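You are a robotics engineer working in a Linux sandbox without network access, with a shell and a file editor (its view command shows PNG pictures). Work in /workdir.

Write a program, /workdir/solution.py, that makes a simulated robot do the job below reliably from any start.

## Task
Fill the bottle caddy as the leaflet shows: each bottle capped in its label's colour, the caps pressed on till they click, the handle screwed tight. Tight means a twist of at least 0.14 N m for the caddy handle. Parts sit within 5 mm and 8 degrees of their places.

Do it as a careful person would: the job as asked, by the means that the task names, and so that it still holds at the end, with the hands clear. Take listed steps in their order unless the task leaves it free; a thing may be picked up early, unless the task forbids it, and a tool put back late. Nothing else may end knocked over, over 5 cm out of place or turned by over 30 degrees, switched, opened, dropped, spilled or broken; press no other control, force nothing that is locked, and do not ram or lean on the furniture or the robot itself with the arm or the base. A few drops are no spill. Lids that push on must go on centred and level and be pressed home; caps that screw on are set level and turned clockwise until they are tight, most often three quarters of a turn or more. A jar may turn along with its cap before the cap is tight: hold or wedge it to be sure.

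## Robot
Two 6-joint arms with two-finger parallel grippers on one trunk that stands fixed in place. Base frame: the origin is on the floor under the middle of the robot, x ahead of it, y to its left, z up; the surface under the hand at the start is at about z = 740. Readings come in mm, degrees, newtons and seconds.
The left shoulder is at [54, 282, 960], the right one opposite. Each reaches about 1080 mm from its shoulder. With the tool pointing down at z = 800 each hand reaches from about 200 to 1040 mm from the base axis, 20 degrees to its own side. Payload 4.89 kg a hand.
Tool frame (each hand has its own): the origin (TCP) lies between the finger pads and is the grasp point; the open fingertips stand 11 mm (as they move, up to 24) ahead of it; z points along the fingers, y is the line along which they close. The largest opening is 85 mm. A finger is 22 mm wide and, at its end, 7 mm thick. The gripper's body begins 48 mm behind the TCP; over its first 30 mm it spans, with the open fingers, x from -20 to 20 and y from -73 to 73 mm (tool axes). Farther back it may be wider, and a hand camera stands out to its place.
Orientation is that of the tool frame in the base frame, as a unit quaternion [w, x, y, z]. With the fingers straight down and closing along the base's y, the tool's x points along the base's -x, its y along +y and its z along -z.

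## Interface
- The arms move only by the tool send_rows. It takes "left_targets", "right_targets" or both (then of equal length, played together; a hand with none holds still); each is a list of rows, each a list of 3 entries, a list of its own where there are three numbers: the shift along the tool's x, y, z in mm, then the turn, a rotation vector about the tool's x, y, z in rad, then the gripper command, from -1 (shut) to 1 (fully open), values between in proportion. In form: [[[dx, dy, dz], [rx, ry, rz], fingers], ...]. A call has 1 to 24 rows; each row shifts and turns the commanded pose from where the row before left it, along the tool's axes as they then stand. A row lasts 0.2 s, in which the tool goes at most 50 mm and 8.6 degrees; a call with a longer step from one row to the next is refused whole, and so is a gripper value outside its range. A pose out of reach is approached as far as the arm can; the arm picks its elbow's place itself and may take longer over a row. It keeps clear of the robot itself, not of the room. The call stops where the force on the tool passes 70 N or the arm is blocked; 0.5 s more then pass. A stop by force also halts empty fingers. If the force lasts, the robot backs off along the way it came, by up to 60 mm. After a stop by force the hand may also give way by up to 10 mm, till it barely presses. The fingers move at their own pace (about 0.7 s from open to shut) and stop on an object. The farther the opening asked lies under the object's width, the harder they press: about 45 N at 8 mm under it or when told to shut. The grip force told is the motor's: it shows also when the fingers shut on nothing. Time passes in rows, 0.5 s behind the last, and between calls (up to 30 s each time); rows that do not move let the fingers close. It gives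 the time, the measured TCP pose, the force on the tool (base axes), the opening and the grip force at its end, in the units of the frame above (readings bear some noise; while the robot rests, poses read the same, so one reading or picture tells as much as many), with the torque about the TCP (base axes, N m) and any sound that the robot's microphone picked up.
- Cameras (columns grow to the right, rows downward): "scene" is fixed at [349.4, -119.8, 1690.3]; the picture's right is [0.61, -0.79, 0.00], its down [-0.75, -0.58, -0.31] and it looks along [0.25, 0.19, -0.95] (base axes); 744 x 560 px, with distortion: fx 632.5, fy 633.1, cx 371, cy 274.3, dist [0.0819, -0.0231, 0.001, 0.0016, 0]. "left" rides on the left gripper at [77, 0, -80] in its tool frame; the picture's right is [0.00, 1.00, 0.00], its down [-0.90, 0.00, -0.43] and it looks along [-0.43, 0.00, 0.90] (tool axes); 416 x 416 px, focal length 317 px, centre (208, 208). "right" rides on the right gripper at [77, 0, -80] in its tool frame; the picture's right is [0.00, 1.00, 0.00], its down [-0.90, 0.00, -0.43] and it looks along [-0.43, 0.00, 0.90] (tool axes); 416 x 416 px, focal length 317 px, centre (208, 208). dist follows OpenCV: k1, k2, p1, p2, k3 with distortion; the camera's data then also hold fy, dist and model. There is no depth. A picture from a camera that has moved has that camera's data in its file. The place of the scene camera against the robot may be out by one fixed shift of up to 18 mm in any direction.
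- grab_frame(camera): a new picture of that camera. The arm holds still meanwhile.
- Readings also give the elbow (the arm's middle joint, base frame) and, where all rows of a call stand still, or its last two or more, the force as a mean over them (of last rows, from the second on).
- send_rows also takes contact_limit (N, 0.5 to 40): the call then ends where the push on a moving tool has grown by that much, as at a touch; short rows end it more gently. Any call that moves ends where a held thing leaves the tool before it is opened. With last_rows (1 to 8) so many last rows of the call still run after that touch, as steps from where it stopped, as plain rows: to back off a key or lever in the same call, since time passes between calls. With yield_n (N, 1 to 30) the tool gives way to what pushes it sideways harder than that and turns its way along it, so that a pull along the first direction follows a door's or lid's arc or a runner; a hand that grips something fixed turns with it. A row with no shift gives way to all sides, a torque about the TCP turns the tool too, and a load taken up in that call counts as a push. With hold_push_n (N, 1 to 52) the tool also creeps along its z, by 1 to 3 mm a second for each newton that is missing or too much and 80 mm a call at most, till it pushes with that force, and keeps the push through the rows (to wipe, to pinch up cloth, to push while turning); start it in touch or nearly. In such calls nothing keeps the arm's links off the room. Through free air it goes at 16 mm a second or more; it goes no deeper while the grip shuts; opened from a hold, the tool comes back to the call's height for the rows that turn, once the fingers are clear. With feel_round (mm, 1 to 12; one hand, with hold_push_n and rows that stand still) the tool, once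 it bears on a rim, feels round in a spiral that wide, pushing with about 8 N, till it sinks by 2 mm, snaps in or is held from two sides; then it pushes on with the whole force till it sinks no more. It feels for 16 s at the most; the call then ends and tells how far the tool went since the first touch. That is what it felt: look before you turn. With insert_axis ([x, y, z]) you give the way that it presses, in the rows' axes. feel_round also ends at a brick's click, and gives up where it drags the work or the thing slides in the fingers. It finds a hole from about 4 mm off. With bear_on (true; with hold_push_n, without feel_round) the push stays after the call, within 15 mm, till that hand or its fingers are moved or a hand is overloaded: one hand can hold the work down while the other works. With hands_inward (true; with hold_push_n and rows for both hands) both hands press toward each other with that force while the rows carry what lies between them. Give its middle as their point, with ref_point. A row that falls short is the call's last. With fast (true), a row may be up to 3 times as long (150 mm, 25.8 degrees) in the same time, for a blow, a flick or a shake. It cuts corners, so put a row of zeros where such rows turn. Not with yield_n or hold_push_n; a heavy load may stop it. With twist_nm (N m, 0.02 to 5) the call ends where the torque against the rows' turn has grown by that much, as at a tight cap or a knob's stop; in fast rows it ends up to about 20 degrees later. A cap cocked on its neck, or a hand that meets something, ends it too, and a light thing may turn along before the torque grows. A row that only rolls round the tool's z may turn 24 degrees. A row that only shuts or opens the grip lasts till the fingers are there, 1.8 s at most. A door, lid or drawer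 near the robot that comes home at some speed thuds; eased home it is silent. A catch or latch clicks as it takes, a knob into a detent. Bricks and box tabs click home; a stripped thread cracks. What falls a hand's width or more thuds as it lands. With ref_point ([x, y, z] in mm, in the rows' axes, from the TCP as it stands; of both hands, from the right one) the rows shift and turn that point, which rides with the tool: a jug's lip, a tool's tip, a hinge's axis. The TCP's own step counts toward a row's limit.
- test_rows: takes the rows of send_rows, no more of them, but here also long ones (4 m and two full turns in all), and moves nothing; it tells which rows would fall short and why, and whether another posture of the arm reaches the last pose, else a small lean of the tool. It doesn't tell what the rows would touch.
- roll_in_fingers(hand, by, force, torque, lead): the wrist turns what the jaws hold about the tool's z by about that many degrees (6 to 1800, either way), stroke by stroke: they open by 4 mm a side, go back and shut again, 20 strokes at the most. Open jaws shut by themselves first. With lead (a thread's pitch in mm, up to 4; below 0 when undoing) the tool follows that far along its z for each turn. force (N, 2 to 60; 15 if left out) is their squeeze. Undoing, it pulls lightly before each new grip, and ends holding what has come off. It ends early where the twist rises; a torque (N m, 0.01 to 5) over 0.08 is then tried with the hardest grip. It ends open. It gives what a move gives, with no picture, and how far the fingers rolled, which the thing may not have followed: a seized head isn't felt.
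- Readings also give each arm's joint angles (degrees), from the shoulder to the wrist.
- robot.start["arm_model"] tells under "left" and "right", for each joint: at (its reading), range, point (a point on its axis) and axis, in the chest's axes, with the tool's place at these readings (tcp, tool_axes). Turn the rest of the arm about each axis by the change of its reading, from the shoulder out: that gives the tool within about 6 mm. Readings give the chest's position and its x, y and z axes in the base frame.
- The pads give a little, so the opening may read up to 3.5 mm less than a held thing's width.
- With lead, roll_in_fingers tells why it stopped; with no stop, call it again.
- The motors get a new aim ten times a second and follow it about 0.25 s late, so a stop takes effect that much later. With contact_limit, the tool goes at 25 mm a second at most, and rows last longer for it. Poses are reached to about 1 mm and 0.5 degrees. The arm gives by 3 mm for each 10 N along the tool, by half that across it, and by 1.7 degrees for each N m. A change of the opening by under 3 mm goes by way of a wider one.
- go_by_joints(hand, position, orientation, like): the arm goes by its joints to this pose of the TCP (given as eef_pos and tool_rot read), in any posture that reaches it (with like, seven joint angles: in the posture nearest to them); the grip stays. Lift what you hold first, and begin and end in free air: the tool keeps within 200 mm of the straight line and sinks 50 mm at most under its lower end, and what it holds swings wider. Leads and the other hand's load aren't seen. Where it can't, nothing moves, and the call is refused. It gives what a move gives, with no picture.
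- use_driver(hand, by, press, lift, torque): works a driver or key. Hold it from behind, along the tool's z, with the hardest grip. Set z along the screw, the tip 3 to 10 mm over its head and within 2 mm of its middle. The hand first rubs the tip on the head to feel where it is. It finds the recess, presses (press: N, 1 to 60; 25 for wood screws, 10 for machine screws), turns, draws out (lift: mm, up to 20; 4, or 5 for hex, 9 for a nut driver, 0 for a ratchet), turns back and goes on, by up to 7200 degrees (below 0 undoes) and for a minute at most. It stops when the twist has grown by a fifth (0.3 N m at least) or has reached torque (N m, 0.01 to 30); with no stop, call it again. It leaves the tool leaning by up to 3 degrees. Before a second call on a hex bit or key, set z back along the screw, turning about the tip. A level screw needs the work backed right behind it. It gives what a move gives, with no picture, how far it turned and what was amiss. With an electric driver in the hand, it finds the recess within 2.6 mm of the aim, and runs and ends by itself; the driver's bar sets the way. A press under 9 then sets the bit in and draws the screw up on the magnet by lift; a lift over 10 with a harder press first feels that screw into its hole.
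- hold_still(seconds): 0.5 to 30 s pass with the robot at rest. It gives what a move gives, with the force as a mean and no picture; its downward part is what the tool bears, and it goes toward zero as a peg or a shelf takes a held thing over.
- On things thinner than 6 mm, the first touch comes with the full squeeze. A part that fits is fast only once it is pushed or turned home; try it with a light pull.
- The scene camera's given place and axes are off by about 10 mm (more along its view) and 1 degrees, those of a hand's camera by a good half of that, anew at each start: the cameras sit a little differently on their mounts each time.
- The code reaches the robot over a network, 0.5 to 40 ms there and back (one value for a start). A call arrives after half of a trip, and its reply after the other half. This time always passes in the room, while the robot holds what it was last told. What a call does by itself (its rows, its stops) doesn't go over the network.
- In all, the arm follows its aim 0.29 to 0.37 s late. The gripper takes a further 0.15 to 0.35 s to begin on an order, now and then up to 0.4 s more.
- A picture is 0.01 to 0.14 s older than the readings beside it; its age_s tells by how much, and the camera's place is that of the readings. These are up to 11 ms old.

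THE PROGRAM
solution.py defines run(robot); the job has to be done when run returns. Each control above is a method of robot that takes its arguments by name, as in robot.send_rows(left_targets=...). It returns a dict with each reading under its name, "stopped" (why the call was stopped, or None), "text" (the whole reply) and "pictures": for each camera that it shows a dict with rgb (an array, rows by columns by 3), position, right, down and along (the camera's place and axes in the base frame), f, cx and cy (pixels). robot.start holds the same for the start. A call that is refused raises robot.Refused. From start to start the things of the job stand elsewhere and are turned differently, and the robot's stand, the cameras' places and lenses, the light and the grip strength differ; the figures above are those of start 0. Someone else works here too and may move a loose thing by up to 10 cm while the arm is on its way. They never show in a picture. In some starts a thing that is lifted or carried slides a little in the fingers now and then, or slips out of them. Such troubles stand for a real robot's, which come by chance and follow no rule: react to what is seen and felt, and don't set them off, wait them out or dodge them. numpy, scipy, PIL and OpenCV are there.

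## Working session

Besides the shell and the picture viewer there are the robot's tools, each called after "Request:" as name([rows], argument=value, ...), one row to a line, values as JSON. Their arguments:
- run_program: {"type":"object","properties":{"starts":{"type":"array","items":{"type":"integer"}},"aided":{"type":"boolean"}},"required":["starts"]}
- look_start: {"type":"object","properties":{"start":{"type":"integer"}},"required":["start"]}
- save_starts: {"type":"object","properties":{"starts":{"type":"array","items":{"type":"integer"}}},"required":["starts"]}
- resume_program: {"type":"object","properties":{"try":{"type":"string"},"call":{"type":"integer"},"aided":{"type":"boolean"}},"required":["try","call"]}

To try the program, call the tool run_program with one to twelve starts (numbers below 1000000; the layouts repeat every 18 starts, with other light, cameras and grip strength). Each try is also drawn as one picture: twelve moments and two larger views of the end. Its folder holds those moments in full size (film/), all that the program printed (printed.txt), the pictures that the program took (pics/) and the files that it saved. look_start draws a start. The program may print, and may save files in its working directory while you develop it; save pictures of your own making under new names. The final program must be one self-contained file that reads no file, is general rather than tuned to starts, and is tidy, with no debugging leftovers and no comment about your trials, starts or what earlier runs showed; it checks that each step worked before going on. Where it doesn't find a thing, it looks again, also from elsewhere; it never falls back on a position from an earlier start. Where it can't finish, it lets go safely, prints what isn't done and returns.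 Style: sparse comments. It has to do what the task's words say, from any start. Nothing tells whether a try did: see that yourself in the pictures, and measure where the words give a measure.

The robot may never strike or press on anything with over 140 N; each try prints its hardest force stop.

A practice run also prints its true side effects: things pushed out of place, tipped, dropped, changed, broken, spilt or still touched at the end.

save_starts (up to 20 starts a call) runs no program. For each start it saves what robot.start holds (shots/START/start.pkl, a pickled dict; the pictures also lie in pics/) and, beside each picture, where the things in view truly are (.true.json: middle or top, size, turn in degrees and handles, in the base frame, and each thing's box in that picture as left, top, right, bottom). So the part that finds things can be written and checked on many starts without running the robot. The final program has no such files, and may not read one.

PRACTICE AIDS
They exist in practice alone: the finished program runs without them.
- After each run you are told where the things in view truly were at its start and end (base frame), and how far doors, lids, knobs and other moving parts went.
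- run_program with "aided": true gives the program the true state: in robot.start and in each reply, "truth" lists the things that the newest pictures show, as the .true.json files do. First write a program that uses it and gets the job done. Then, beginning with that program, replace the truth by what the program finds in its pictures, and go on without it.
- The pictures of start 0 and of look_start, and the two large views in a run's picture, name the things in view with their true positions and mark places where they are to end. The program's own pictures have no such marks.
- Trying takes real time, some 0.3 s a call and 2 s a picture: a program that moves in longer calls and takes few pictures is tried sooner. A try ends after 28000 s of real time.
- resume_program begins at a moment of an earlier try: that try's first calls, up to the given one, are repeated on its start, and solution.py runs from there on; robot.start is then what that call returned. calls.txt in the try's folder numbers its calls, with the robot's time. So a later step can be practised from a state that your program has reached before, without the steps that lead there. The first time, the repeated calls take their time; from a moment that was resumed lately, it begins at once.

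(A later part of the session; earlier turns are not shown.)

View /workdir/v/tmp.png

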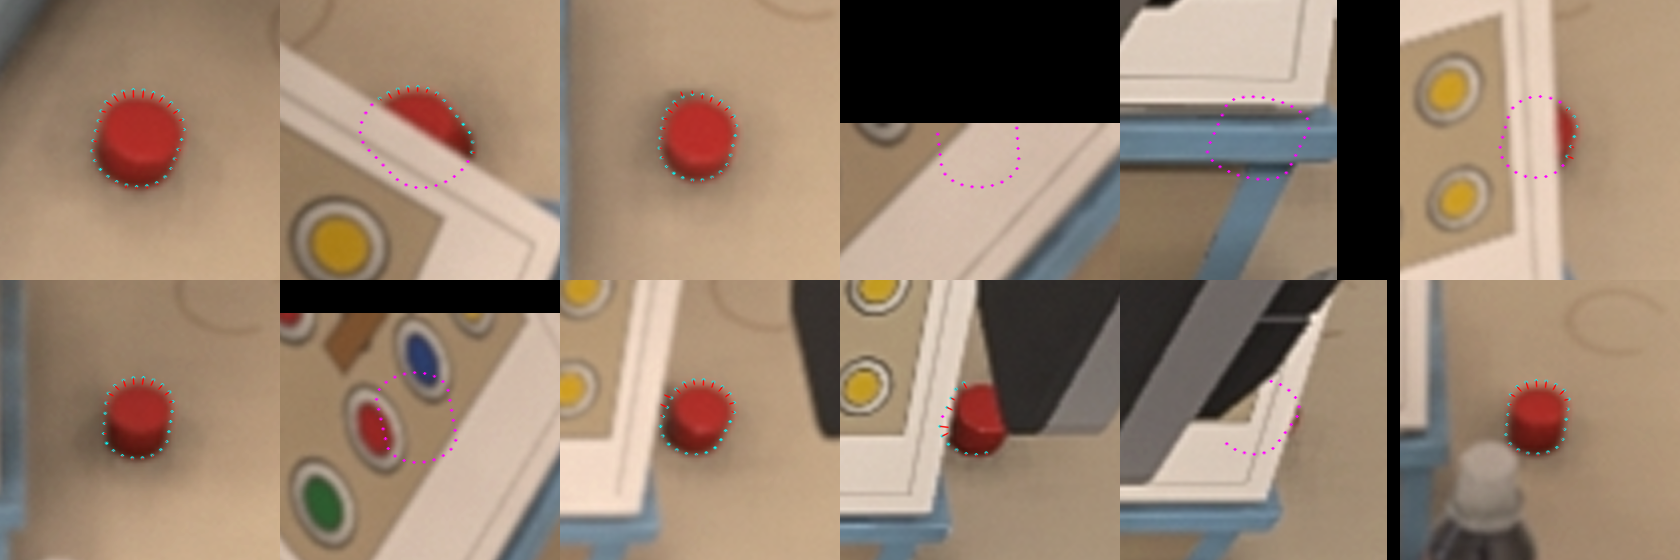

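```bash
cd /workdir/dev; ls; wc -l p?*.py; cat build.py; cat p5*.py p6*.py
```

```text
brief.py
build.py
cal.pkl
dbg.py
det0.pkl
det1.pkl
det10.pkl
det11.pkl
det12.pkl
det13.pkl
det14.pkl
det15.pkl
det16.pkl
det17.pkl
det2.pkl
det3.pkl
det4.pkl
det5.pkl
det6.pkl
det7.pkl
det8.pkl
det9.pkl
e1.py
e2.py
ed.py
exp1.py
exp2.py
exp3.py
fk.py
frompics.py
h.py
o1
old014
old017
old018
p1_base.py
p2_view.py
p3_caddy.py
p4_things.py
p5_room.py
p6_model.py
p7_arm.py
p8_plan.py
p9_job.py
replay.py
replay14.py
room0.pkl
room1.pkl
room10.pkl
room11.pkl
room12.pkl
room13.pkl
room14.pkl
room15.pkl
room16.pkl
room17.pkl
room2.pkl
room3.pkl
room4.pkl
room5.pkl
room6.pkl
room7.pkl
room8.pkl
room9.pkl
sumlog.py
t1.py
t10.py
t11.py
t12.py
t13.py
t14.py
t15.py
t16.py
t17.py
t18.py
t19.py
t2.py
t20.py
t21.py
t22.py
t23.py
t24.py
t25.py
t26.py
t27.py
t28.py
t29.py
t3.py
t30.py
t31.py
t32.py
t33.py
t34.py
t35.py
t36.py
t37.py
t38.py
t39.py
t4.py
t5.py
t6.py
t7.py
t8.py
t9.py
tape.py
   83 p1_base.py
  146 p2_view.py
   80 p3_caddy.py
  282 p4_things.py
   43 p5_room.py
  185 p6_model.py
  147 p7_arm.py
  157 p8_plan.py
  375 p9_job.py
 1498 total
import sys,glob
src=''.join(open(f).read() for f in sorted(glob.glob('/workdir/dev/p[0-9]_*.py')))
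if 'final' in sys.argv: src=''.join(l for l in src.splitlines(True) if not l.rstrip().endswith('#D'))
else: src+=open('/workdir/dev/dbg.py').read()+''.join(open(f).read() for f in sys.argv[1:])
compile(src,'s','exec')
open('/workdir/solution.py','w').write(src); print(len(src.splitlines()),'lines')


# The leaflet's stand, in a frame under the middle of its front edge, with x leading away from the robot.
SLAB_TOP, SLAB_HALF, BOARD_TOP = 822.0, 215.0, 1084.0
BOARD_FOOT, BOARD_SLOPE = np.array([7.0, 0.0, 826.0]), unit(np.array([165.0, 0.0, 256.0]))
STAND_PIECES = [(box_corners((10, 195), (-206, 206), (TABLE, 810)), None),
                (box_corners((0, 200), (-SLAB_HALF, SLAB_HALF), (810, SLAB_TOP)), "sky"),
                (np.array([[x, y, z] for x, z in ((5, 826), (172, BOARD_TOP), (190, 826)) for y in (-211, 211)]), None)]


def find_stand(views, caddy):
    """Pose of the leaflet's stand, from the blue edge of its slab."""
    cells = grid(caddy + [170, 0, 0], (110, 500), 3)
    plan = votes(views, "sky", at(cells, SLAB_TOP - 6)).astype(np.float32)
    edge = np.linspace(-1, 1, 30)[:, None] * [0, SLAB_HALF - 5]
    ends = [[x, side * (SLAB_HALF + y)] for side in (-1, 1) for x in (0, 3) for y in (6, 12)]
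    best = (0.0, None)
    for angle in np.arange(-10, 10.1, 1):
        kernel = np.zeros((41, 161), np.float32)
        for points, weight in ((edge, 1.0), (edge - [12, 0], -0.5), (ends, -0.3)):
            rows, columns = (np.round(placed((0, 0, angle), points)[:, :2] / 3).astype(int) + [20, 80]).T
            np.add.at(kernel, (rows, columns), weight / len(points))
        score = cv2.filter2D(plan, -1, kernel, borderType=cv2.BORDER_CONSTANT)
        if score.max() > best[0]:
            best = (score.max(), np.array([*cells.reshape(-1, 2)[score.argmax()], angle]))
    if best[0] < 0.3:
        return None
    pose = best[1]

    def build(state):
        return [(placed(pose + state, corners), shade) for corners, shade in STAND_PIECES]

    return pose + fit_outline(views, build, (8, 8, 2), (6, 3, 2))[0]


def read_leaflet(views, stand):
    """The colour for each hole, from the leaflet's picture of the caddy from above; None if it is not clear."""
    centres = 0.46 * HOLES + [61.7, -134.5]
    spots = centres[:, None, None] + grid((0, 0), 8, 2).reshape(-1, 1, 2) + 3 * ring(6)[:, :2]
    points = placed(stand, BOARD_FOOT + spots[..., :1] * BOARD_SLOPE + spots[..., 1:] * [0, 1, 0])
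    match = np.stack([votes(views, colour, points).mean(-1) for colour in COLOURS], -1)
    match = match[:, match.max(2).sum(0).argmax()]
    return [COLOURS[k] for k in match.argmax(1)] if match.max(1).min() > 0.4 else None


SEAT_LEVELS = {"bottle": FLOOR, "cap": 854.0, "handle": 796.0}
LEAST_SHARE = {"bottle": 0.22, "cap": 0.45, "handle": 0.42}
CADDY_SHARE = 0.28
FINDERS = [("bottle", find_bottles), ("bottle", find_fallen_bottles), ("cap", find_caps), ("handle", find_handle)]
CADDY_BOX = box_corners(*np.outer(CADDY_HALF, (-1, 1)), (TABLE, PLATE))
CLUTTER_TOPS, ABOVE_ALL = (TABLE + 30, TABLE + 88), 900.0


def block(corners, rounded=False):
    """Middle, half sizes and corner radius of the upright block round the corners."""
    low, high = corners.min(0), corners.max(0)
    return (low + high) / 2, (high - low) / 2, rounded * (high - low)[:2].min() / 2


def block_distances(points, middle, half, radius):
    x, y, z = (abs(points - middle) - half + [radius, radius, 0]).T
    return np.maximum(np.hypot(np.maximum(x, 0), np.maximum(y, 0)) + np.minimum(np.maximum(x, y), 0) - radius, z)


BOUNDS = {kind: [block(corners, True) for corners, _ in pieces] for kind, pieces in PIECES.items()}
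BOUNDS["caddy"] = [block(CADDY_BOX), block(round_solid((6, PLATE), (6, STUD)))]
BOUNDS["stand"] = [block(corners) for corners, _ in STAND_PIECES[:2]]


def reshaped(mask, sizes):
    """The mask grown (or, for a size under zero, shrunk) by one square after the other."""
    for size in sizes:
        mask = (cv2.dilate if size > 0 else cv2.erode)(mask.astype(np.uint8), np.ones((abs(size), abs(size))))
    return mask > 0


class Room:
    """What is known about the table: the caddy, the leaflet, the loose things and everything in the way."""

    def __init__(self):
        self.caddy = self.centre = self.stand = self.colours = self.cells = None
        self.loose, self.done, self.clutter, self.failures = [], set(), [], []

    def seat(self, kind, hole):
        """The thing as it is to end up."""
        if kind == "handle":
            return Thing(kind, "", at(self.caddy, SEAT_LEVELS[kind]), turned(self.caddy[2] + 90))
        return Thing(kind, self.colours[hole], at(placed(self.caddy, HOLES[hole]), SEAT_LEVELS[kind]))

    def open_seats(self, kind):
        holes = [None] if kind == "handle" else np.argsort(-HOLES[:, 0], kind="stable").tolist()
        return [hole for hole in holes if (kind, hole) not in self.done]

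    def seated(self):
        return [self.seat(*key) for key in sorted(self.done, key=str)]

    def things(self, but=None):
        return [thing for thing in self.loose if thing is not but] + self.seated()

    def lacking(self, held):
        """How many things of each name are still needed and not found."""
        needed = Counter(str(self.seat(kind, hole)) for kind in PIECES for hole in self.open_seats(kind))
        return needed - Counter(map(str, self.loose + held))

    def holds(self, thing):
        """Whether the thing is on or in the caddy."""
        return (abs(within(self.caddy, thing.middle)[:2]) < CADDY_HALF + 3).all()

    def unseat_beside(self, thing):
        """Counts the uncapped bottles that stand close to the thing as loose again."""
        for hole in self.open_seats("cap"):
            bottle = self.seat("bottle", hole)
            if ("bottle", hole) in self.done and np.linalg.norm((bottle.foot - thing.middle)[:2]) < 60:
                self.done.remove(("bottle", hole))
                self.loose.append(bottle)

    def masks(self, views, things, furniture=()):
        solids = [solid for thing in things for solid in thing.solids()] + list(furniture)
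        return [view.clear & ~view.cover(solids, 3) for view in views]

    def follow_caddy(self, views):
        """Finds the caddy anew, wherever it has been moved. Tells whether that worked."""
        filled = [hole for kind, hole in self.done if kind == "bottle"]
        fits = []
        for self.caddy in [pose for pose in (spot_caddy(views, self.centre, filled)[0], self.caddy) if pose is not None]:
            fits.append(fit_caddy(views, self.caddy, (8, 5, 3, 2), self.masks(views, self.seated())))
        pose, share = max(fits, key=lambda fit: fit[1])
        log("caddy", fits) #D
        if share > CADDY_SHARE:
            self.caddy = pose
        return share > CADDY_SHARE

    def check_seats(self, views):
        """Strikes off what is not seen in its place, and takes note of bottles that have dropped into a hole."""
        def seen(kind, hole, least=0.3):
            log("  seat", kind, hole, (kind, hole) in self.done, round(float(top_match(views, self.seat(kind, hole))), 2)) #D
            return top_match(views, self.seat(kind, hole)) > least

        self.done = {(kind, hole) for kind, hole in self.done
                     if seen(kind, hole) or (kind == "bottle" and seen("cap", hole))}
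        for hole in self.open_seats("bottle"):
            if seen("bottle", hole, 0.7):
                bottle = self.seat("bottle", hole)
                bottle.colour = COLOURS[label_votes(views, bottle.foot[None]).argmax()]
                if bottle.colour == self.colours[hole]:
                    self.done.add(("bottle", hole))
                else:
                    self.loose.append(bottle)

    def take_stock(self, views, held, caution):
        """Finds the loose things, on the table or else on the caddy's plate, and the clutter around them."""
        self.loose = []
        self.check_seats(views)
        caddy = [placed(self.caddy, CADDY_BOX)]
        off_caddy = (abs(within(self.caddy, at(self.cells, 0))[..., :2]) - CADDY_HALF).max(-1)
        on_table = (smoothed(votes(views, "table", at(self.cells, TABLE)), 24) > 0.25) & (off_caddy > 8)
        for level, allowed, hiding in ((TABLE, on_table, caddy), (PLATE, off_caddy < 40, [])):
            for kind, find in FINDERS:
                colours = {name.rpartition(" ")[0] for name in self.lacking(held) if name.endswith(kind)}
                if colours:
                    masks = self.masks(views, self.things(), hiding)
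                    found = find(views, self.cells, level, allowed, sorted(colours), masks)
                    log(*[f"  cand {thing} {thing.foot} {thing.axes[:, 2]} {share:.2f}\n" for thing, share in found if share > 0.15]) #D
                    self.admit(found, LEAST_SHARE[kind] + caution, held)
        stand = [placed(self.stand, corners) for corners, _ in STAND_PIECES]
        self.map_clutter(views, self.masks(views, self.things(), caddy + stand))

    def admit(self, candidates, least, held):
        for thing, share in sorted(candidates, key=lambda candidate: -candidate[1]):
            apart = all(np.linalg.norm(thing.middle - other.middle) > 18 for other in self.things())
            supported = thing.ground == TABLE or self.holds(thing)
            if share > least and apart and supported and self.lacking(held)[str(thing)]:
                self.loose.append(thing)

    def map_clutter(self, views, masks):
        """Distance maps to whatever else hides the table, and to the inside of wide patches, which may be tall."""
        seen = [view.match("table", at(self.cells, TABLE + 6), mask) for view, mask in zip(views, masks)]
        taken = reshaped(mean_seen(np.array(seen), 0, 1e-3) < 0.3, (3, -7, 5))
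        self.clutter = [3 * np.where(layer, 0.5 - distance_transform_edt(layer), distance_transform_edt(~layer) - 0.5)
                        for layer in (taken, reshaped(taken, (11, -35, 17)))]

    def clutter_distance(self, layer, points):
        return map_coordinates(self.clutter[layer], (points[:, :2] - self.cells[0, 0]).T / 3, order=1, mode="nearest")

    def board_distances(self, points):
        """Distances to the leaflet's board and to any tall thing in line with it."""
        local = within(self.stand, points)
        beside = np.minimum(abs(local[:, 1]) - SLAB_HALF, self.clutter_distance(1, points))
        before = (local - BOARD_FOOT) @ np.cross(BOARD_SLOPE, [0, 1, 0])
        return np.maximum.reduce([before, beside, -local[:, 0], SLAB_TOP - points[:, 2], points[:, 2] - BOARD_TOP])

    def gap(self, points, things, enough):
        """Distance from the points to the nearest obstacle. The table counts as lower: fingers work close to it."""
        gap = min(points[:, 2].min() - TABLE + 8, enough)
        if not self.clutter:
            return gap
        gap = self.board_distances(points[points[:, 0] > self.stand[0] - 70]).min(initial=gap)
        for layer, top in enumerate(CLUTTER_TOPS):
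            low = points[points[:, 2] < top + gap]
            gap = np.maximum(self.clutter_distance(layer, low), low[:, 2] - top).min(initial=gap)
        low = points[points[:, 2] < ABOVE_ALL + gap]
        for thing in things:
            near = low[np.hypot(*(low - thing.middle).T[:2]) < gap + (30 if thing.upright else 75)]
            for bounds in BOUNDS[thing.kind] if len(near) else []:
                gap = block_distances((near - thing.foot) @ thing.axes, *bounds).min(initial=gap)
        for pose, name in ((self.caddy, "caddy"), (self.stand, "stand")):
            local = within(pose, low[low[:, 2] < SLAB_TOP + gap])
            for bounds in BOUNDS[name]:
                gap = block_distances(local, *bounds).min(initial=gap)
        return gap

    def in_sight(self, view, thing):
        """Whether nothing stands between the camera and the thing's top."""
        top = max(thing.foot, thing.point(HEIGHTS[thing.kind] - 1), key=lambda end: end[2])
        return self.gap(np.linspace(top, view.origin, 40), self.things(thing), 9) > 5

    def missing_from(self, view):
        """The name of something that the picture ought to show and does not."""
        clear = self.masks([view], self.things())
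        from_above = unit(view.origin - at(self.caddy, PLATE))[2] > 0.5
        if from_above and edges_in_sight(view, clear[0], self.caddy) >= 60:
            if fit_caddy([view], self.caddy, (8, 5, 3, 2), clear)[1] < CADDY_SHARE:
                return "caddy"
        for thing in self.loose:
            near = thing.upright and np.linalg.norm(thing.point(HEIGHTS[thing.kind]) - view.origin) < 350
            if near and top_match([view], thing) < 0.1 and self.in_sight(view, thing):
                return str(thing)
        return None
```

```bash
cd /workdir/dev; cat p1_base.py p2_view.py p3_caddy.py
```

```text
"""Fills the bottle caddy as its leaflet shows: bottles, then caps, then the handle."""
from collections import Counter, namedtuple
from dataclasses import dataclass, field
from functools import lru_cache

import cv2
import numpy as np
from scipy.ndimage import distance_transform_edt, map_coordinates
from scipy.optimize import least_squares
from scipy.spatial.transform import Rotation

# Heights in the base frame and sizes of the parts, in mm.
TABLE, FLOOR, PLATE, STUD = 740.0, 748.0, 795.0, 811.0
CADDY_HALF = np.array([76.0, 134.0])
HOLE_RADIUS = 22.3
HOLES = np.array([[x, y] for y in (96.0, 32.0, -32.0, -96.0) for x in (38.0, -38.0)])
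BOTTLE_RADIUS, BOTTLE_HEIGHT, NECK_RADIUS = 21.0, 122.0, 10.0
CAP_RADIUS, CAP_HEIGHT = 14.0, 18.0
HANDLE_HEIGHT, BAR_HALF, BAR_RADIUS, SHAFT_RADIUS = 125.6, 27.8, 8.6, 7.0
COLOURS = ("green", "red", "blue", "yellow")
UP = np.array([0.0, 0.0, 1.0])


def unit(v):
    return v / np.maximum(np.linalg.norm(v, axis=-1, keepdims=True), 1e-9)


def at(xy, z):
    xy = np.asarray(xy, float)[..., :2]
    return np.concatenate([xy, np.broadcast_to(np.asarray(z, float)[..., None], xy.shape[:-1] + (1,))], -1)


def heading(degrees):
    angle = np.radians(degrees)
    return np.stack([np.cos(angle), np.sin(angle), 0 * angle], -1)


def bearing(direction):
    return np.degrees(np.arctan2(direction[1], direction[0]))


def ring(count):
    return heading(np.arange(count) * 360.0 / count)


def placed(pose, points):
    """Points given in a frame (x, y, degrees) that stands on the floor, in the base frame."""
    points = np.asarray(points, float)
    flat = points[..., :1] * heading(pose[2]) + points[..., 1:2] * heading(pose[2] + 90)
    return flat + at(pose, 0) + (points[..., 2:] * UP if points.shape[-1] > 2 else 0)


def within(pose, points):
    offset = np.asarray(points, float) - at(pose, 0)
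    return np.stack([offset @ heading(pose[2]), offset @ heading(pose[2] + 90), offset[..., 2]], -1)


def turned(degrees):
    return Rotation.from_euler("z", degrees, degrees=True).as_matrix()


def ramp(value, zero, one):
    return np.clip((value - zero) / (one - zero), 0, 1)


def box_corners(xs, ys, zs):
    return np.array([[x, y, z] for x in xs for y in ys for z in zs], float)


def tip_reach(width):
    return 24.0 - 13.0 * (width / 85.0) ** 2.5


def finger_boxes(width):
    """Pad, knuckle and root of both fingers, as x, y and z spans in the tool frame."""
    half, tip = width / 2, tip_reach(width)
    boxes = [((-11, 11), (half, half + 9), (tip - 20, tip)),
             ((-11, 11), (half, half + 14), (tip - 40, tip - 20)),
             ((-19, 19), (half, half + 20), (tip - 52, tip - 40)),
             ((-14, 14), (half + 20, half + 33), (tip - 62, tip - 42)),
             ((-20, 20), (half / 2, half + 30), (-50, tip - 52)),
             ((-20, 20), (0, 73), (-78, -50))]
    return boxes + [(xs, (-ys[1], -ys[0]), zs) for xs, ys, zs in boxes]


class Camera:
    """Where a hand camera sits; `error` is its fitted shift (mm) and turn (rad) in its own axes."""

    def __init__(self, picture, tcp, tool):
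        axes = picture_axes(picture)
        self.offset = axes.T @ (np.array(picture["position"]) - tcp)
        self.to_tool = axes.T @ tool
        self.error = np.zeros(6)
        self.tint = None


def picture_axes(picture):
    u, _, vt = np.linalg.svd(np.array([picture["right"], picture["down"], picture["along"]]).T)
    return u @ vt


class View:
    """One picture with its geometry and its colours relative to the table's."""

    def __init__(self, picture, camera, tcp, width):
        self.camera, self.tcp, self.width = camera, np.array(tcp, float), width
        self.given = picture_axes(picture)
        self.tool = self.given @ camera.to_tool
        self.focal, self.centre = picture["f"], np.array([picture["cx"], picture["cy"]])
        self.rgb = picture["rgb"]
        self.size = self.rgb.shape[1::-1]
        self.aim()
        self.balance()

    def aim(self, error=None):
        error = self.camera.error if error is None else error
        self.origin = self.tcp + self.given @ (self.camera.offset + error[:3])
        self.axes = self.given @ Rotation.from_rotvec(error[3:]).as_matrix()

    def project(self, points):
        local = (points - self.origin) @ self.axes
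        return local[..., :2] / np.maximum(local[..., 2:], 1.0) * self.focal + self.centre

    def on_level(self, pixels, z):
        flat = (np.asarray(pixels, float) - self.centre) / self.focal
        rays = at(flat, 1.0) @ self.axes.T
        return self.origin + rays * ((z - self.origin[2]) / np.minimum(rays[..., 2:], -1e-3))

    def cover(self, solids, margin=0):
        """Mask of the pixels that show any of the convex solids, each given by its corners."""
        mask = np.zeros(self.size[::-1], np.uint8)
        for corners in solids:
            hull = cv2.convexHull(np.clip(self.project(corners), -4000, 4000).round().astype(np.int32))
            cv2.fillConvexPoly(mask, hull, 1)
            if margin:
                cv2.polylines(mask, [hull], True, 1, 2 * margin)
        return mask > 0

    def balance(self):
        camera = self.camera
        fingers = [self.tcp + box_corners(*box) @ self.tool.T for box in finger_boxes(self.width)]
        self.clear = ~self.cover(fingers, 22 if camera.tint is None else 3)
        self.smooth = cv2.GaussianBlur(self.rgb.astype(np.float32), (0, 0), 0.7) + 6
        chroma = np.log(self.smooth[..., [0, 2]] / self.smooth[..., 1:2])
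        light = np.log(self.smooth.mean(2))
        beige = (abs(chroma - (0.1, -0.18)) < 0.17).all(2) & (light > np.percentile(light, 35))
        beige &= self.clear & (self.rgb[..., 0] < 250)
        beige = beige if beige.sum() > 500 else self.clear
        self.tint = np.median(chroma[beige], 0)
        self.light = light - np.median(light[beige])
        matches = shades(chroma - (self.tint if camera.tint is None else camera.tint), self.light, self.rgb)
        self.shades = {shade: (255 * match).round().astype(np.uint8) for shade, match in matches.items()}

    def sees(self, point, clear=None):
        return np.isfinite(self.sample(self.light, np.array([point]), clear)[0])

    def sample(self, image, points, clear=None):
        """Values of the image at the points, NaN where they are out of sight."""
        return read_pixels(image, self.project(points), self.clear if clear is None else clear)

    def match(self, shade, points, clear=None):
        return self.sample(self.shades[shade], points, clear) / 255


def shades(chroma, light, rgb):
    """How well each pixel matches each kind of surface, from 0 to 1."""
    hue = np.degrees(np.arctan2(chroma[..., 1], chroma[..., 0]))
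    strength = np.linalg.norm(chroma, axis=-1)

    def like(centre, spread, weakest, strongest=9.0):
        off = abs((hue - centre + 180) % 360 - 180)
        return (ramp(off, spread + 10, spread) * ramp(strength, 0.6 * weakest, weakest)
                * ramp(strength, 1.3 * strongest, strongest))

    glare, burnt = ramp(rgb[..., 0].astype(float), 240, 253), ramp(rgb[..., 1].astype(float), 244, 252)
    warmth, cast = chroma @ heading(-58)[:2], chroma @ heading(32)[:2]
    return {"green": like(-153, 18, 0.35), "red": like(3, 8, 0.45), "blue": like(112, 16, 0.42),
            "yellow": np.maximum(like(-86, 10, 0.42), burnt * ramp(chroma[..., 1], -0.08, -0.15)),
            "wood": like(-52, 12, 0.22, 0.55), "sky": like(138, 12, 0.28),
            "grey": like(118, 28, 0.085, 0.24) * ramp(light, -0.85, -0.6) * (1 - burnt),
            "table": ramp(np.hypot(warmth - 0.02, 2 * cast) - 0.08 * glare - 0.1 * burnt, 0.13, 0.09)
            * ramp(light, -1.2, -0.9)}


def read_pixels(image, pixels, clear):
    where = pixels.reshape(-1, 2).T[::-1]
    seen = map_coordinates(clear.view(np.uint8), where, order=0) > 0
    values = np.full(len(seen), np.nan, np.float32)
    values[seen] = map_coordinates(image, where[:, seen], np.float32, order=1, mode="nearest")
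    return values.reshape(pixels.shape[:-1])


def grid(centre, half, step):
    xs, ys = (np.arange(-h, h + step / 2, step) + c for c, h in zip(centre[:2], np.broadcast_to(half, 2)))
    return np.stack(np.meshgrid(xs, ys, indexing="ij"), -1)


def mean_seen(values, axis=-1, least=0.5):
    """Mean over the values in sight; NaN where fewer than the share `least` are."""
    seen = np.isfinite(values)
    mean = np.where(seen, values, 0).sum(axis) / np.maximum(seen.sum(axis), 1)
    return np.where(seen.mean(axis) >= least, mean, np.nan)


def summit(profiles, steps):
    """Place and height of each profile's maximum; the height is 0 where that lies at an end."""
    best = np.clip(profiles.argmax(1), 1, len(steps) - 2)
    before, peak, after = (profiles[np.arange(len(best)), best + k] for k in (-1, 0, 1))
    place = steps[best] + 0.25 * np.clip((before - after) / np.minimum(before - 2 * peak + after, -1e-9), -2, 2)
    return place, np.where((peak >= before) & (peak >= after), peak, 0)


def votes(views, shade, points, masks=None, least=1):
    """Mean match of the points with a shade over the views that see them."""
    masks = masks or [None] * len(views)
    values = np.stack([view.match(shade, points, mask) for view, mask in zip(views, masks)], -1)
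    return np.nan_to_num(mean_seen(values, least=(min(least, len(views)) - 0.5) / len(views)))


def peaks(score, places, least, apart):
    score, places = np.nan_to_num(score).ravel().copy(), places.reshape(score.size, -1)
    while score.size and score.max() > least:
        index = score.argmax()
        yield index
        score[np.linalg.norm(places[:, :2] - places[index, :2], axis=1) < apart] = 0


def smoothed(plan, size):
    return cv2.blur(np.nan_to_num(plan).astype(np.float32), (size, size))


def spot_caddy(views, centre, filled=()):
    """Rough pose of the caddy from the pattern of its dark holes and of the bottles in them, and how clear that is."""
    cells = grid(centre, 300, 3)
    plan = mean_seen(np.array([view.sample(view.light, at(cells, PLATE)) for view in views]), 0, 1e-3)

    def shifted(image, offsets):
        padded = np.pad(image, 50, constant_values=np.nan)
        return np.stack([padded[50 + i:50 + i + len(image), 50 + j:50 + j + len(image)]
                         for i, j in np.round(offsets[:, :2] / 3).astype(int)], -1)

    rim = shifted(plan, 29 * ring(16))
    hollow = mean_seen(shifted(plan, 16 * ring(16)))
    evenness = mean_seen(abs(rim - mean_seen(rim)[..., None]))
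    holes = np.tanh(np.maximum(mean_seen(rim) - hollow - evenness, -0.1) / 0.12)
    tops = [votes(views, shade, at(cells, FLOOR + BOTTLE_HEIGHT)) for shade in ("grey", *COLOURS) if filled]
    tops = np.max([smoothed(top, 4) - smoothed(top, 20) for top in tops] + [np.zeros(plan.shape)], 0)
    best = (0.0, None)
    for angle in range(-90, 90, 3):
        offsets = placed((0, 0, angle), HOLES)
        match = np.where(np.isin(range(len(HOLES)), filled), shifted(tops, offsets), shifted(holes, offsets))
        score = np.nan_to_num(match).mean(-1)
        index = np.unravel_index(score.argmax(), score.shape)
        if score[index] > best[0]:
            best = (score[index], np.array([*cells[index], angle]))
    return best[1], best[0]


def plate_outline(pose):
    """Points on the rims and borders of the caddy's plate, and the ways that lead onto the plate."""
    round_ = ring(32)[:, :2]
    points = [hole + HOLE_RADIUS * round_ for hole in HOLES]
    inward = [round_] * len(HOLES)
    along = np.linspace(-0.95, 0.95, 32)[:, None]
    for out in np.array([[1, 0], [-1, 0], [0, 1], [0, -1]]):
        points.append((out + along * out[::-1]) * CADDY_HALF)
        inward.append(np.tile(-out, (32, 1)))
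    return at(placed(pose, np.vstack(points)), PLATE), placed((0, 0, pose[2]), np.vstack(inward))


def plate_edges(view, pose, reach, clear):
    points, inward = plate_outline(pose)
    pixels = view.project(points)
    normals = unit(view.project(points + 0.1 * inward) - pixels)
    tangents = unit(view.project(points + 0.1 * np.cross(inward, UP)) - pixels)
    normals = unit(normals - tangents * (normals * tangents).sum(1, keepdims=True))
    steps = np.arange(-reach - 1, reach + 1.01, 0.5)
    light = read_pixels(view.light, pixels[:, None] + steps[:, None] * normals[:, None], clear)
    offset, rise = summit(np.nan_to_num(light[:, 2:] - light[:, :-2]), steps[1:-1])
    return pixels + offset[:, None] * normals, normals, (rise > 0.008) & np.isfinite(light).all(1)


def edges_in_sight(view, clear, pose):
    return np.isfinite(view.sample(view.light, plate_outline(pose)[0], clear)).sum()


def fit_caddy(views, pose, reaches, masks=None, calibrate=False):
    """Fits the caddy's pose to its edges, and with `calibrate` also the camera's place on the hand."""
    camera = views[0].camera
    state = np.concatenate([pose, camera.error]) if calibrate else np.array(pose, float)
    masks = masks or [view.clear for view in views]

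    def misses(state, found):
        points = plate_outline(state[:3])[0]
        result = []
        for view, (edges, normals, seen) in zip(views, found):
            view.aim(state[3:] if calibrate else None)
            result.append(((view.project(points) - edges) * normals).sum(1)[seen])
        prior = state[3:] / np.array([8, 8, 8, 0.02, 0.02, 0.02]) if calibrate else (state - pose) / 50
        return np.concatenate(result + [prior])

    for reach in reaches:
        found = [plate_edges(view, state[:3], reach, mask) for view, mask in zip(views, masks)]
        scale = [1, 1, 0.5, 1, 1, 1, 0.004, 0.004, 0.004][:len(state)]
        state = least_squares(misses, state, args=(found,), loss="cauchy", f_scale=reach / 6, x_scale=scale).x
        close = abs(misses(state, found)) < 0.8
    if calibrate:
        camera.error = state[3:]
    return state[:3], close.sum() / max(sum(edges_in_sight(*pair, state[:3]) for pair in zip(views, masks)), 40)
```

```bash
cd /workdir/dev; cat p4_things.py
```

```text
def round_solid(*levels):
    return np.vstack([radius * ring(40) + z * UP for radius, z in levels])


def bar_solid():
    corners = np.vstack([[y, z] + 4.1 * ring(16)[:, :2] for y in (-4.3, 4.3) for z in (-4.8, 4.5)])
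    return np.vstack([np.insert(corners * size, 0, x, 1) for size, reach in ((1, BAR_HALF - 2), (0.75, BAR_HALF))
                      for x in (-reach, reach)]) + (HANDLE_HEIGHT - BAR_RADIUS) * UP


# Convex pieces of each kind of thing from its foot up, with the shade they show ("paint": the thing's colour).
PIECES = {
    "bottle": [(round_solid((BOTTLE_RADIUS - 0.5, 0), (BOTTLE_RADIUS - 0.5, 49)), None),
               (round_solid((BOTTLE_RADIUS, 49.4), (BOTTLE_RADIUS, 80)), "paint"),
               (round_solid((BOTTLE_RADIUS, 80), (BOTTLE_RADIUS - 0.5, 85), (NECK_RADIUS, 101)), None),
               (round_solid((13.6, 103.5), (13.6, 104.5)), "grey"),
               (round_solid((NECK_RADIUS, 105), (NECK_RADIUS, 119.7), (9, 121.2)), "grey")],
    "cap": [(round_solid((CAP_RADIUS, 0), (CAP_RADIUS, CAP_HEIGHT)), "paint")],
    "handle": [(round_solid((8.75, 0), (8.75, 15.6)), None),
               (round_solid((8.5, 15.6), (SHAFT_RADIUS, 35)), "wood"),
               (round_solid((SHAFT_RADIUS, 35), (SHAFT_RADIUS, HANDLE_HEIGHT - 2 * BAR_RADIUS)), "wood"),
               (bar_solid(), "wood")],
}
HEIGHTS = {"bottle": BOTTLE_HEIGHT, "cap": CAP_HEIGHT, "handle": HANDLE_HEIGHT}
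RADII = {"bottle": BOTTLE_RADIUS, "cap": CAP_RADIUS, "handle": BAR_RADIUS}


@dataclass(eq=False)
class Thing:
    """A bottle, a cap or the handle. Its z axis runs from foot to top; the handle's bar lies along x."""
    kind: str
    colour: str
    foot: np.ndarray
    axes: np.ndarray = field(default_factory=lambda: np.eye(3))

    def __str__(self):
        return f"{self.colour} {self.kind}".strip()

    @property
    def upright(self):
        return self.axes[2, 2] > 0.97

    @property
    def flipped(self):
        return self.axes[2, 2] < -0.97

    @property
    def middle(self):
        return self.point(HEIGHTS[self.kind] / 2)

    @property
    def ground(self):
        return PLATE if min(self.foot[2], self.point(HEIGHTS[self.kind])[2]) > PLATE - 10 else TABLE

    def point(self, height):
        return self.foot + height * self.axes[:, 2]

    def solids(self):
        return [self.foot + corners @ self.axes.T for corners, _ in PIECES[self.kind]]

    def pieces(self):
        names = [self.colour if shade == "paint" else shade for _, shade in PIECES[self.kind]]
        return list(zip(self.solids(), names))

    def moved(self, shift, turn=(0, 0, 0), about=0.0):
        """A copy, shifted and turned (rotation vector, degrees) about the point at height `about` on its axis."""
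        axes = Rotation.from_rotvec(np.radians(turn)).as_matrix() @ self.axes
        return Thing(self.kind, self.colour, self.point(about) + shift - about * axes[:, 2], axes)

    def turned_over(self):
        return Thing(self.kind, self.colour, self.point(HEIGHTS[self.kind]), self.axes * [1, -1, -1])

    def relative_to(self, origin, axes):
        return Thing(self.kind, self.colour, (self.foot - origin) @ axes, axes.T @ self.axes)

    def carried_by(self, origin, axes):
        return Thing(self.kind, self.colour, origin + axes @ self.foot, axes @ self.axes)


def silhouette(view, corners):
    """Evenly spaced places on a convex solid's outline, as weights of its corners, and the inward normals."""
    pixels = view.project(corners)
    first = cv2.convexHull(pixels.astype(np.float32), returnPoints=False)[:, 0]
    second = np.roll(first, -1)
    sides = pixels[second] - pixels[first]
    lengths = np.linalg.norm(sides, axis=1)
    marks = np.linspace(0, lengths.sum(), int(np.clip(lengths.sum() / 2.5, 12, 120)), endpoint=False)
    side = np.searchsorted(np.cumsum(lengths), marks, "right")
    share = (marks - np.cumsum(lengths)[side] + lengths[side]) / lengths[side]
    weights = np.zeros((len(marks), len(corners)))
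    weights[np.arange(len(marks)), first[side]] = 1 - share
    weights[np.arange(len(marks)), second[side]] = share
    normals = unit(sides[side] @ [[0, 1], [-1, 0]])
    return weights, normals * np.sign(((pixels.mean(0) - weights @ pixels) * normals).sum())


def trace(view, pieces, reach, clear):
    """For each piece, where its outline is seen in the picture."""
    found = []
    for index, (corners, shade) in enumerate(pieces):
        if shade is None:
            continue
        hiding = [solid for k, (solid, other) in enumerate(pieces) if k > index or (k < index and other == shade)]
        weights, normals = silhouette(view, corners)
        pixels = weights @ view.project(corners)
        open_ = np.isfinite(read_pixels(view.light, pixels - normals, clear & ~view.cover(hiding)))
        weights, normals, pixels = weights[open_], normals[open_], pixels[open_]
        steps = np.arange(-reach - 3, reach + 3.01, 0.5)
        line = pixels[:, None] + steps[:, None] * normals[:, None]
        match = read_pixels(view.shades[shade], line, clear) / 255
        colour = np.stack([read_pixels(view.smooth[..., k], line, clear) for k in range(3)], -1)
        gate = np.nan_to_num(match[:, 10:] - match[:, :-10])
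        change = np.nan_to_num(np.linalg.norm(colour[:, 6:-4] - colour[:, 4:-6], axis=-1))
        strength = change * ramp(gate, 0.1, 0.5)
        offset, peak = summit(strength, steps[5:-5])
        found.append((index, weights, normals, pixels + offset[:, None] * normals, peak > 1.0))
    return found


def fit_outline(views, build, spread, reaches, masks=None):
    """Fits the pieces that `build` makes of a state to the pictures. Gives the state and the share that fits."""
    spread = np.asarray(spread, float)
    state = np.zeros(len(spread))
    masks = masks or [view.clear for view in views]

    def misses(state, traced):
        pieces = build(state)
        result = [((weights @ view.project(pieces[index][0]) - edges) * normals).sum(1)[seen]
                  for view, found in zip(views, traced) for index, weights, normals, edges, seen in found]
        return np.concatenate(result + [state / spread])

    for reach in reaches:
        traced = [trace(view, build(state), reach, mask) for view, mask in zip(views, masks)]
        state = least_squares(misses, state, args=(traced,), loss="cauchy", f_scale=max(reach / 4, 0.5)).x
    expected = sum(len(seen) for found in traced for *_, seen in found)
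    return state, (abs(misses(state, traced)[:-len(state)]) < 1.2).sum() / max(expected, 20)


def refine(views, thing, masks=None, reaches=(5, 3, 2)):
    """The thing moved to fit the pictures, and the share of its outline that fits."""
    middle = HEIGHTS[thing.kind] / 2
    pairs = [(view, view.clear if masks is None else masks[k]) for k, view in enumerate(views)]
    pairs = [(view, mask) for view, mask in pairs if any(view.sees(thing.point(z), mask) for z in (middle, 2 * middle))]
    if not pairs:
        return thing, 0.0
    views, masks = zip(*sorted(pairs, key=lambda pair: np.linalg.norm(pair[0].origin - thing.foot))[:8])
    lying = not (thing.upright or thing.flipped)
    spread = (8, 8, 10 * (lying or thing.kind == "handle"), 8 * (lying and thing.kind != "cap" and len(views) > 2))
    free = np.array(spread) > 0

    def shifted(state):
        change = np.zeros(4)
        change[free] = state
        return thing.moved(at(change, 0), change[2] * UP + change[3] * np.cross(thing.axes[:, 2], UP))

    state, share = fit_outline(views, lambda state: shifted(state).pieces(), np.array(spread)[free], reaches, masks)
    return shifted(state), share


def top_match(views, thing):
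    """How well the top of an upright thing, or what lies just under it, shows its shade; NaN if no view sees it."""
    points = np.array([thing.point(HEIGHTS[thing.kind] - depth) + 4 * ring(8) for depth in (1, 14)])
    matches = [mean_seen(view.match(thing.pieces()[-1][1], points), least=1).max() for view in views]
    return mean_seen(np.array(matches), least=1e-3)


def label_votes(views, feet):
    """How much of each colour is seen where the label of a bottle on each foot would face the cameras."""
    result = {colour: [] for colour in COLOURS}
    for view in views:
        way = view.origin - feet - 65 * UP
        sideways = np.where(np.linalg.norm(way[:, :2], axis=1) > 0.15 * way[:, 2], 1, np.nan)
        facing = np.degrees(np.arctan2(way[:, 1], way[:, 0]))[:, None] + [-45, 0, 45]
        points = np.concatenate([feet[:, None] + BOTTLE_RADIUS * heading(facing) + z * UP for z in (55, 65, 75)], 1)
        for colour in COLOURS:
            result[colour].append(mean_seen(view.match(colour, points)) * sideways)
    return np.stack([np.nan_to_num(mean_seen(np.array(result[colour]), 0, 1e-3)) for colour in COLOURS], -1)


def find_bottles(views, cells, level, allowed, colours, masks):
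    plan = votes(views, "grey", at(cells, level + BOTTLE_HEIGHT))
    necks = (1.3 * smoothed(plan, 4) - smoothed(plan, 16)) * allowed
    feet, necks = at(cells[necks > 0.3], level), necks[necks > 0.3]
    labels = label_votes(views, feet)
    bottles = [Thing("bottle", COLOURS[labels[index].argmax()], feet[index])
               for index in peaks(necks * labels.max(1), feet, 0.08, 25)]
    return [refine(views, bottle, None if level == TABLE else masks) for bottle in bottles if bottle.colour in colours]


def leaning(direction, rise):
    """Axes of a thing that points to a compass direction and rises by so many degrees."""
    return Rotation.from_euler("ZX", [direction + 90, 90 - rise], degrees=True).as_matrix()


def mark_score(views, feet, turns, marks):
    """How well the marks (shade, points on the thing, weight) fit for each foot and turn."""
    return sum(weight * votes(views, shade, feet[..., None, :] + np.array(points) @ turns.swapaxes(-1, -2)).mean(-1)
               for shade, points, weight in marks)


def best_matches(views, sample, height, places, turns, marks):
    """The few poses in which the marks fit best, each refined. The sample's point at `height` is put on the places."""
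    if not len(places):
        return []
    feet = places[:, None] - height * turns[:, :, 2]
    score = mark_score(views, feet, turns, marks)
    return [refine(views, Thing(sample.kind, sample.colour, feet[k, score[k].argmax()], turns[score[k].argmax()]))
            for k in list(peaks(score.max(1), places, 0.6, 25))[:3]]


def find_fallen_bottles(views, cells, level, allowed, colours, _):
    label = [[x, 0, z] for x in (-10, 0, 10) for z in (53, 77)]
    neck, beside_neck = [[0, 0, z] for z in (108, 113, 118)], [[-19, 0, 113], [19, 0, 113], [0, 0, 132]]
    found = []
    for lift, rise, doubt in ((0, 0, 0), (0, 12, 0.03), (0, 24, 0.03), (20, -12, 0.03)):
        turns = np.array([leaning(way, rise) for way in range(0, 360, 6)])
        height = level + BOTTLE_RADIUS + lift + 113 * turns[0, 2, 2]
        plan = votes(views, "grey", at(cells, height))
        necks = list(peaks((1.3 * smoothed(plan, 4) - smoothed(plan, 14)) * allowed, cells, 0.6, 5))
        for colour in colours:
            marks = [(colour, label, 0.7), ("grey", neck, 0.3), ("grey", beside_neck, -0.3)]
            places = at(cells.reshape(-1, 2)[necks], height)
            matches = best_matches(views, Thing("bottle", colour, UP), 113, places, turns, marks)
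            found += [(bottle, share - doubt) for bottle, share in matches if share > 0.35]
    return found


def hollowness(views, cap, height):
    """How much darker the middle of an end of the cap is than its rim; a value in between if it is not seen."""
    end, across = cap.point(height), ring(12) @ cap.axes.T
    facing = [view for view in views if unit(view.origin - end) @ unit(end - cap.middle) > 0.35]
    depths = [mean_seen(view.sample(view.light, end + 12 * across) - view.sample(view.light, end + 4 * across))
              for view in facing]
    depths = [depth for depth in depths if np.isfinite(depth)]
    return np.median(depths) if depths else 0.25


def wrong_way_up(views, cap):
    return hollowness(views, cap, CAP_HEIGHT) > hollowness(views, cap, 0)


def find_caps(views, cells, level, allowed, colours, masks):
    """Looks for caps that stand, lie on their side or are upside down."""
    found = []
    for colour in colours:
        plan = votes(views, colour, at(cells, level + CAP_HEIGHT), masks)
        for index in peaks((1.5 * smoothed(plan, 6) - smoothed(plan, 16)) * allowed, cells, 0.6, 22):
            place = cells.reshape(-1, 2)[index]
            cap, share = refine(views, Thing("cap", colour, at(place, level)), masks)
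            for axes in [leaning(way, 0) for way in range(0, 180, 30) if 0.2 < share < 0.75]:
                foot = at(place, level + CAP_RADIUS) - CAP_HEIGHT / 2 * axes[:, 2]
                lying, lying_share = refine(views, Thing("cap", colour, foot, axes), masks, (8, 5, 3, 2))
                if lying_share - 0.1 > share:
                    cap, share = lying, lying_share - 0.1
            log("  hollow", cap, cap.foot, round(share, 2), round(hollowness(views, cap, CAP_HEIGHT), 2), round(hollowness(views, cap, 0), 2)) if share > 0.45 else None #D
            found.append((cap.turned_over() if wrong_way_up(views, cap) else cap, share))
    return found


def find_handle(views, cells, level, *_):
    """Looks for the handle standing, lying or leaning on something."""
    shaft = [[0, 0, z] for z in range(25, 110, 12)]
    bar = [[x, 0, HANDLE_HEIGHT - BAR_RADIUS] for x in (-23, -15, 15, 23)]
    no_wood = ("wood", [[x, 0, z] for x in (-17, 17) for z in (30, 50, 70)] + [[0, 0, 4], [0, 0, 10]], -0.4)
    marks = [("wood", shaft, 0.55), ("wood", bar, 0.45), no_wood]
    stances = [(lift, turned(np.arange(0, 180, 10)[:, None])) for lift in (0, 15)]
    for lift, rise in ((0, 0), (0, 8), (0, 16), (0, 24), (15, -7)):
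        stances.append((BAR_RADIUS + lift, np.array([leaning(way, rise) for way in range(0, 360, 6)])))
    found = []
    for lift, turns in stances:
        height = level + lift + HANDLE_HEIGHT / 2 * turns[0, 2, 2]
        plan = votes(views, "wood", at(cells, height))
        thin = smoothed(plan, 3) - 0.6 * smoothed(plan, 13)
        middles = at(cells.reshape(-1, 2)[list(peaks(thin, cells, 0.5, 5))], height)
        for thing, share in best_matches(views, Thing("handle", "", UP), HANDLE_HEIGHT / 2, middles, turns, marks):
            doubt = 0 if thing.upright else mark_score(views, thing.foot, thing.axes, [no_wood])
            found.append((thing, share + doubt))
        if any(thing.upright and share > 0.7 for thing, share in found):
            break
    return found
```

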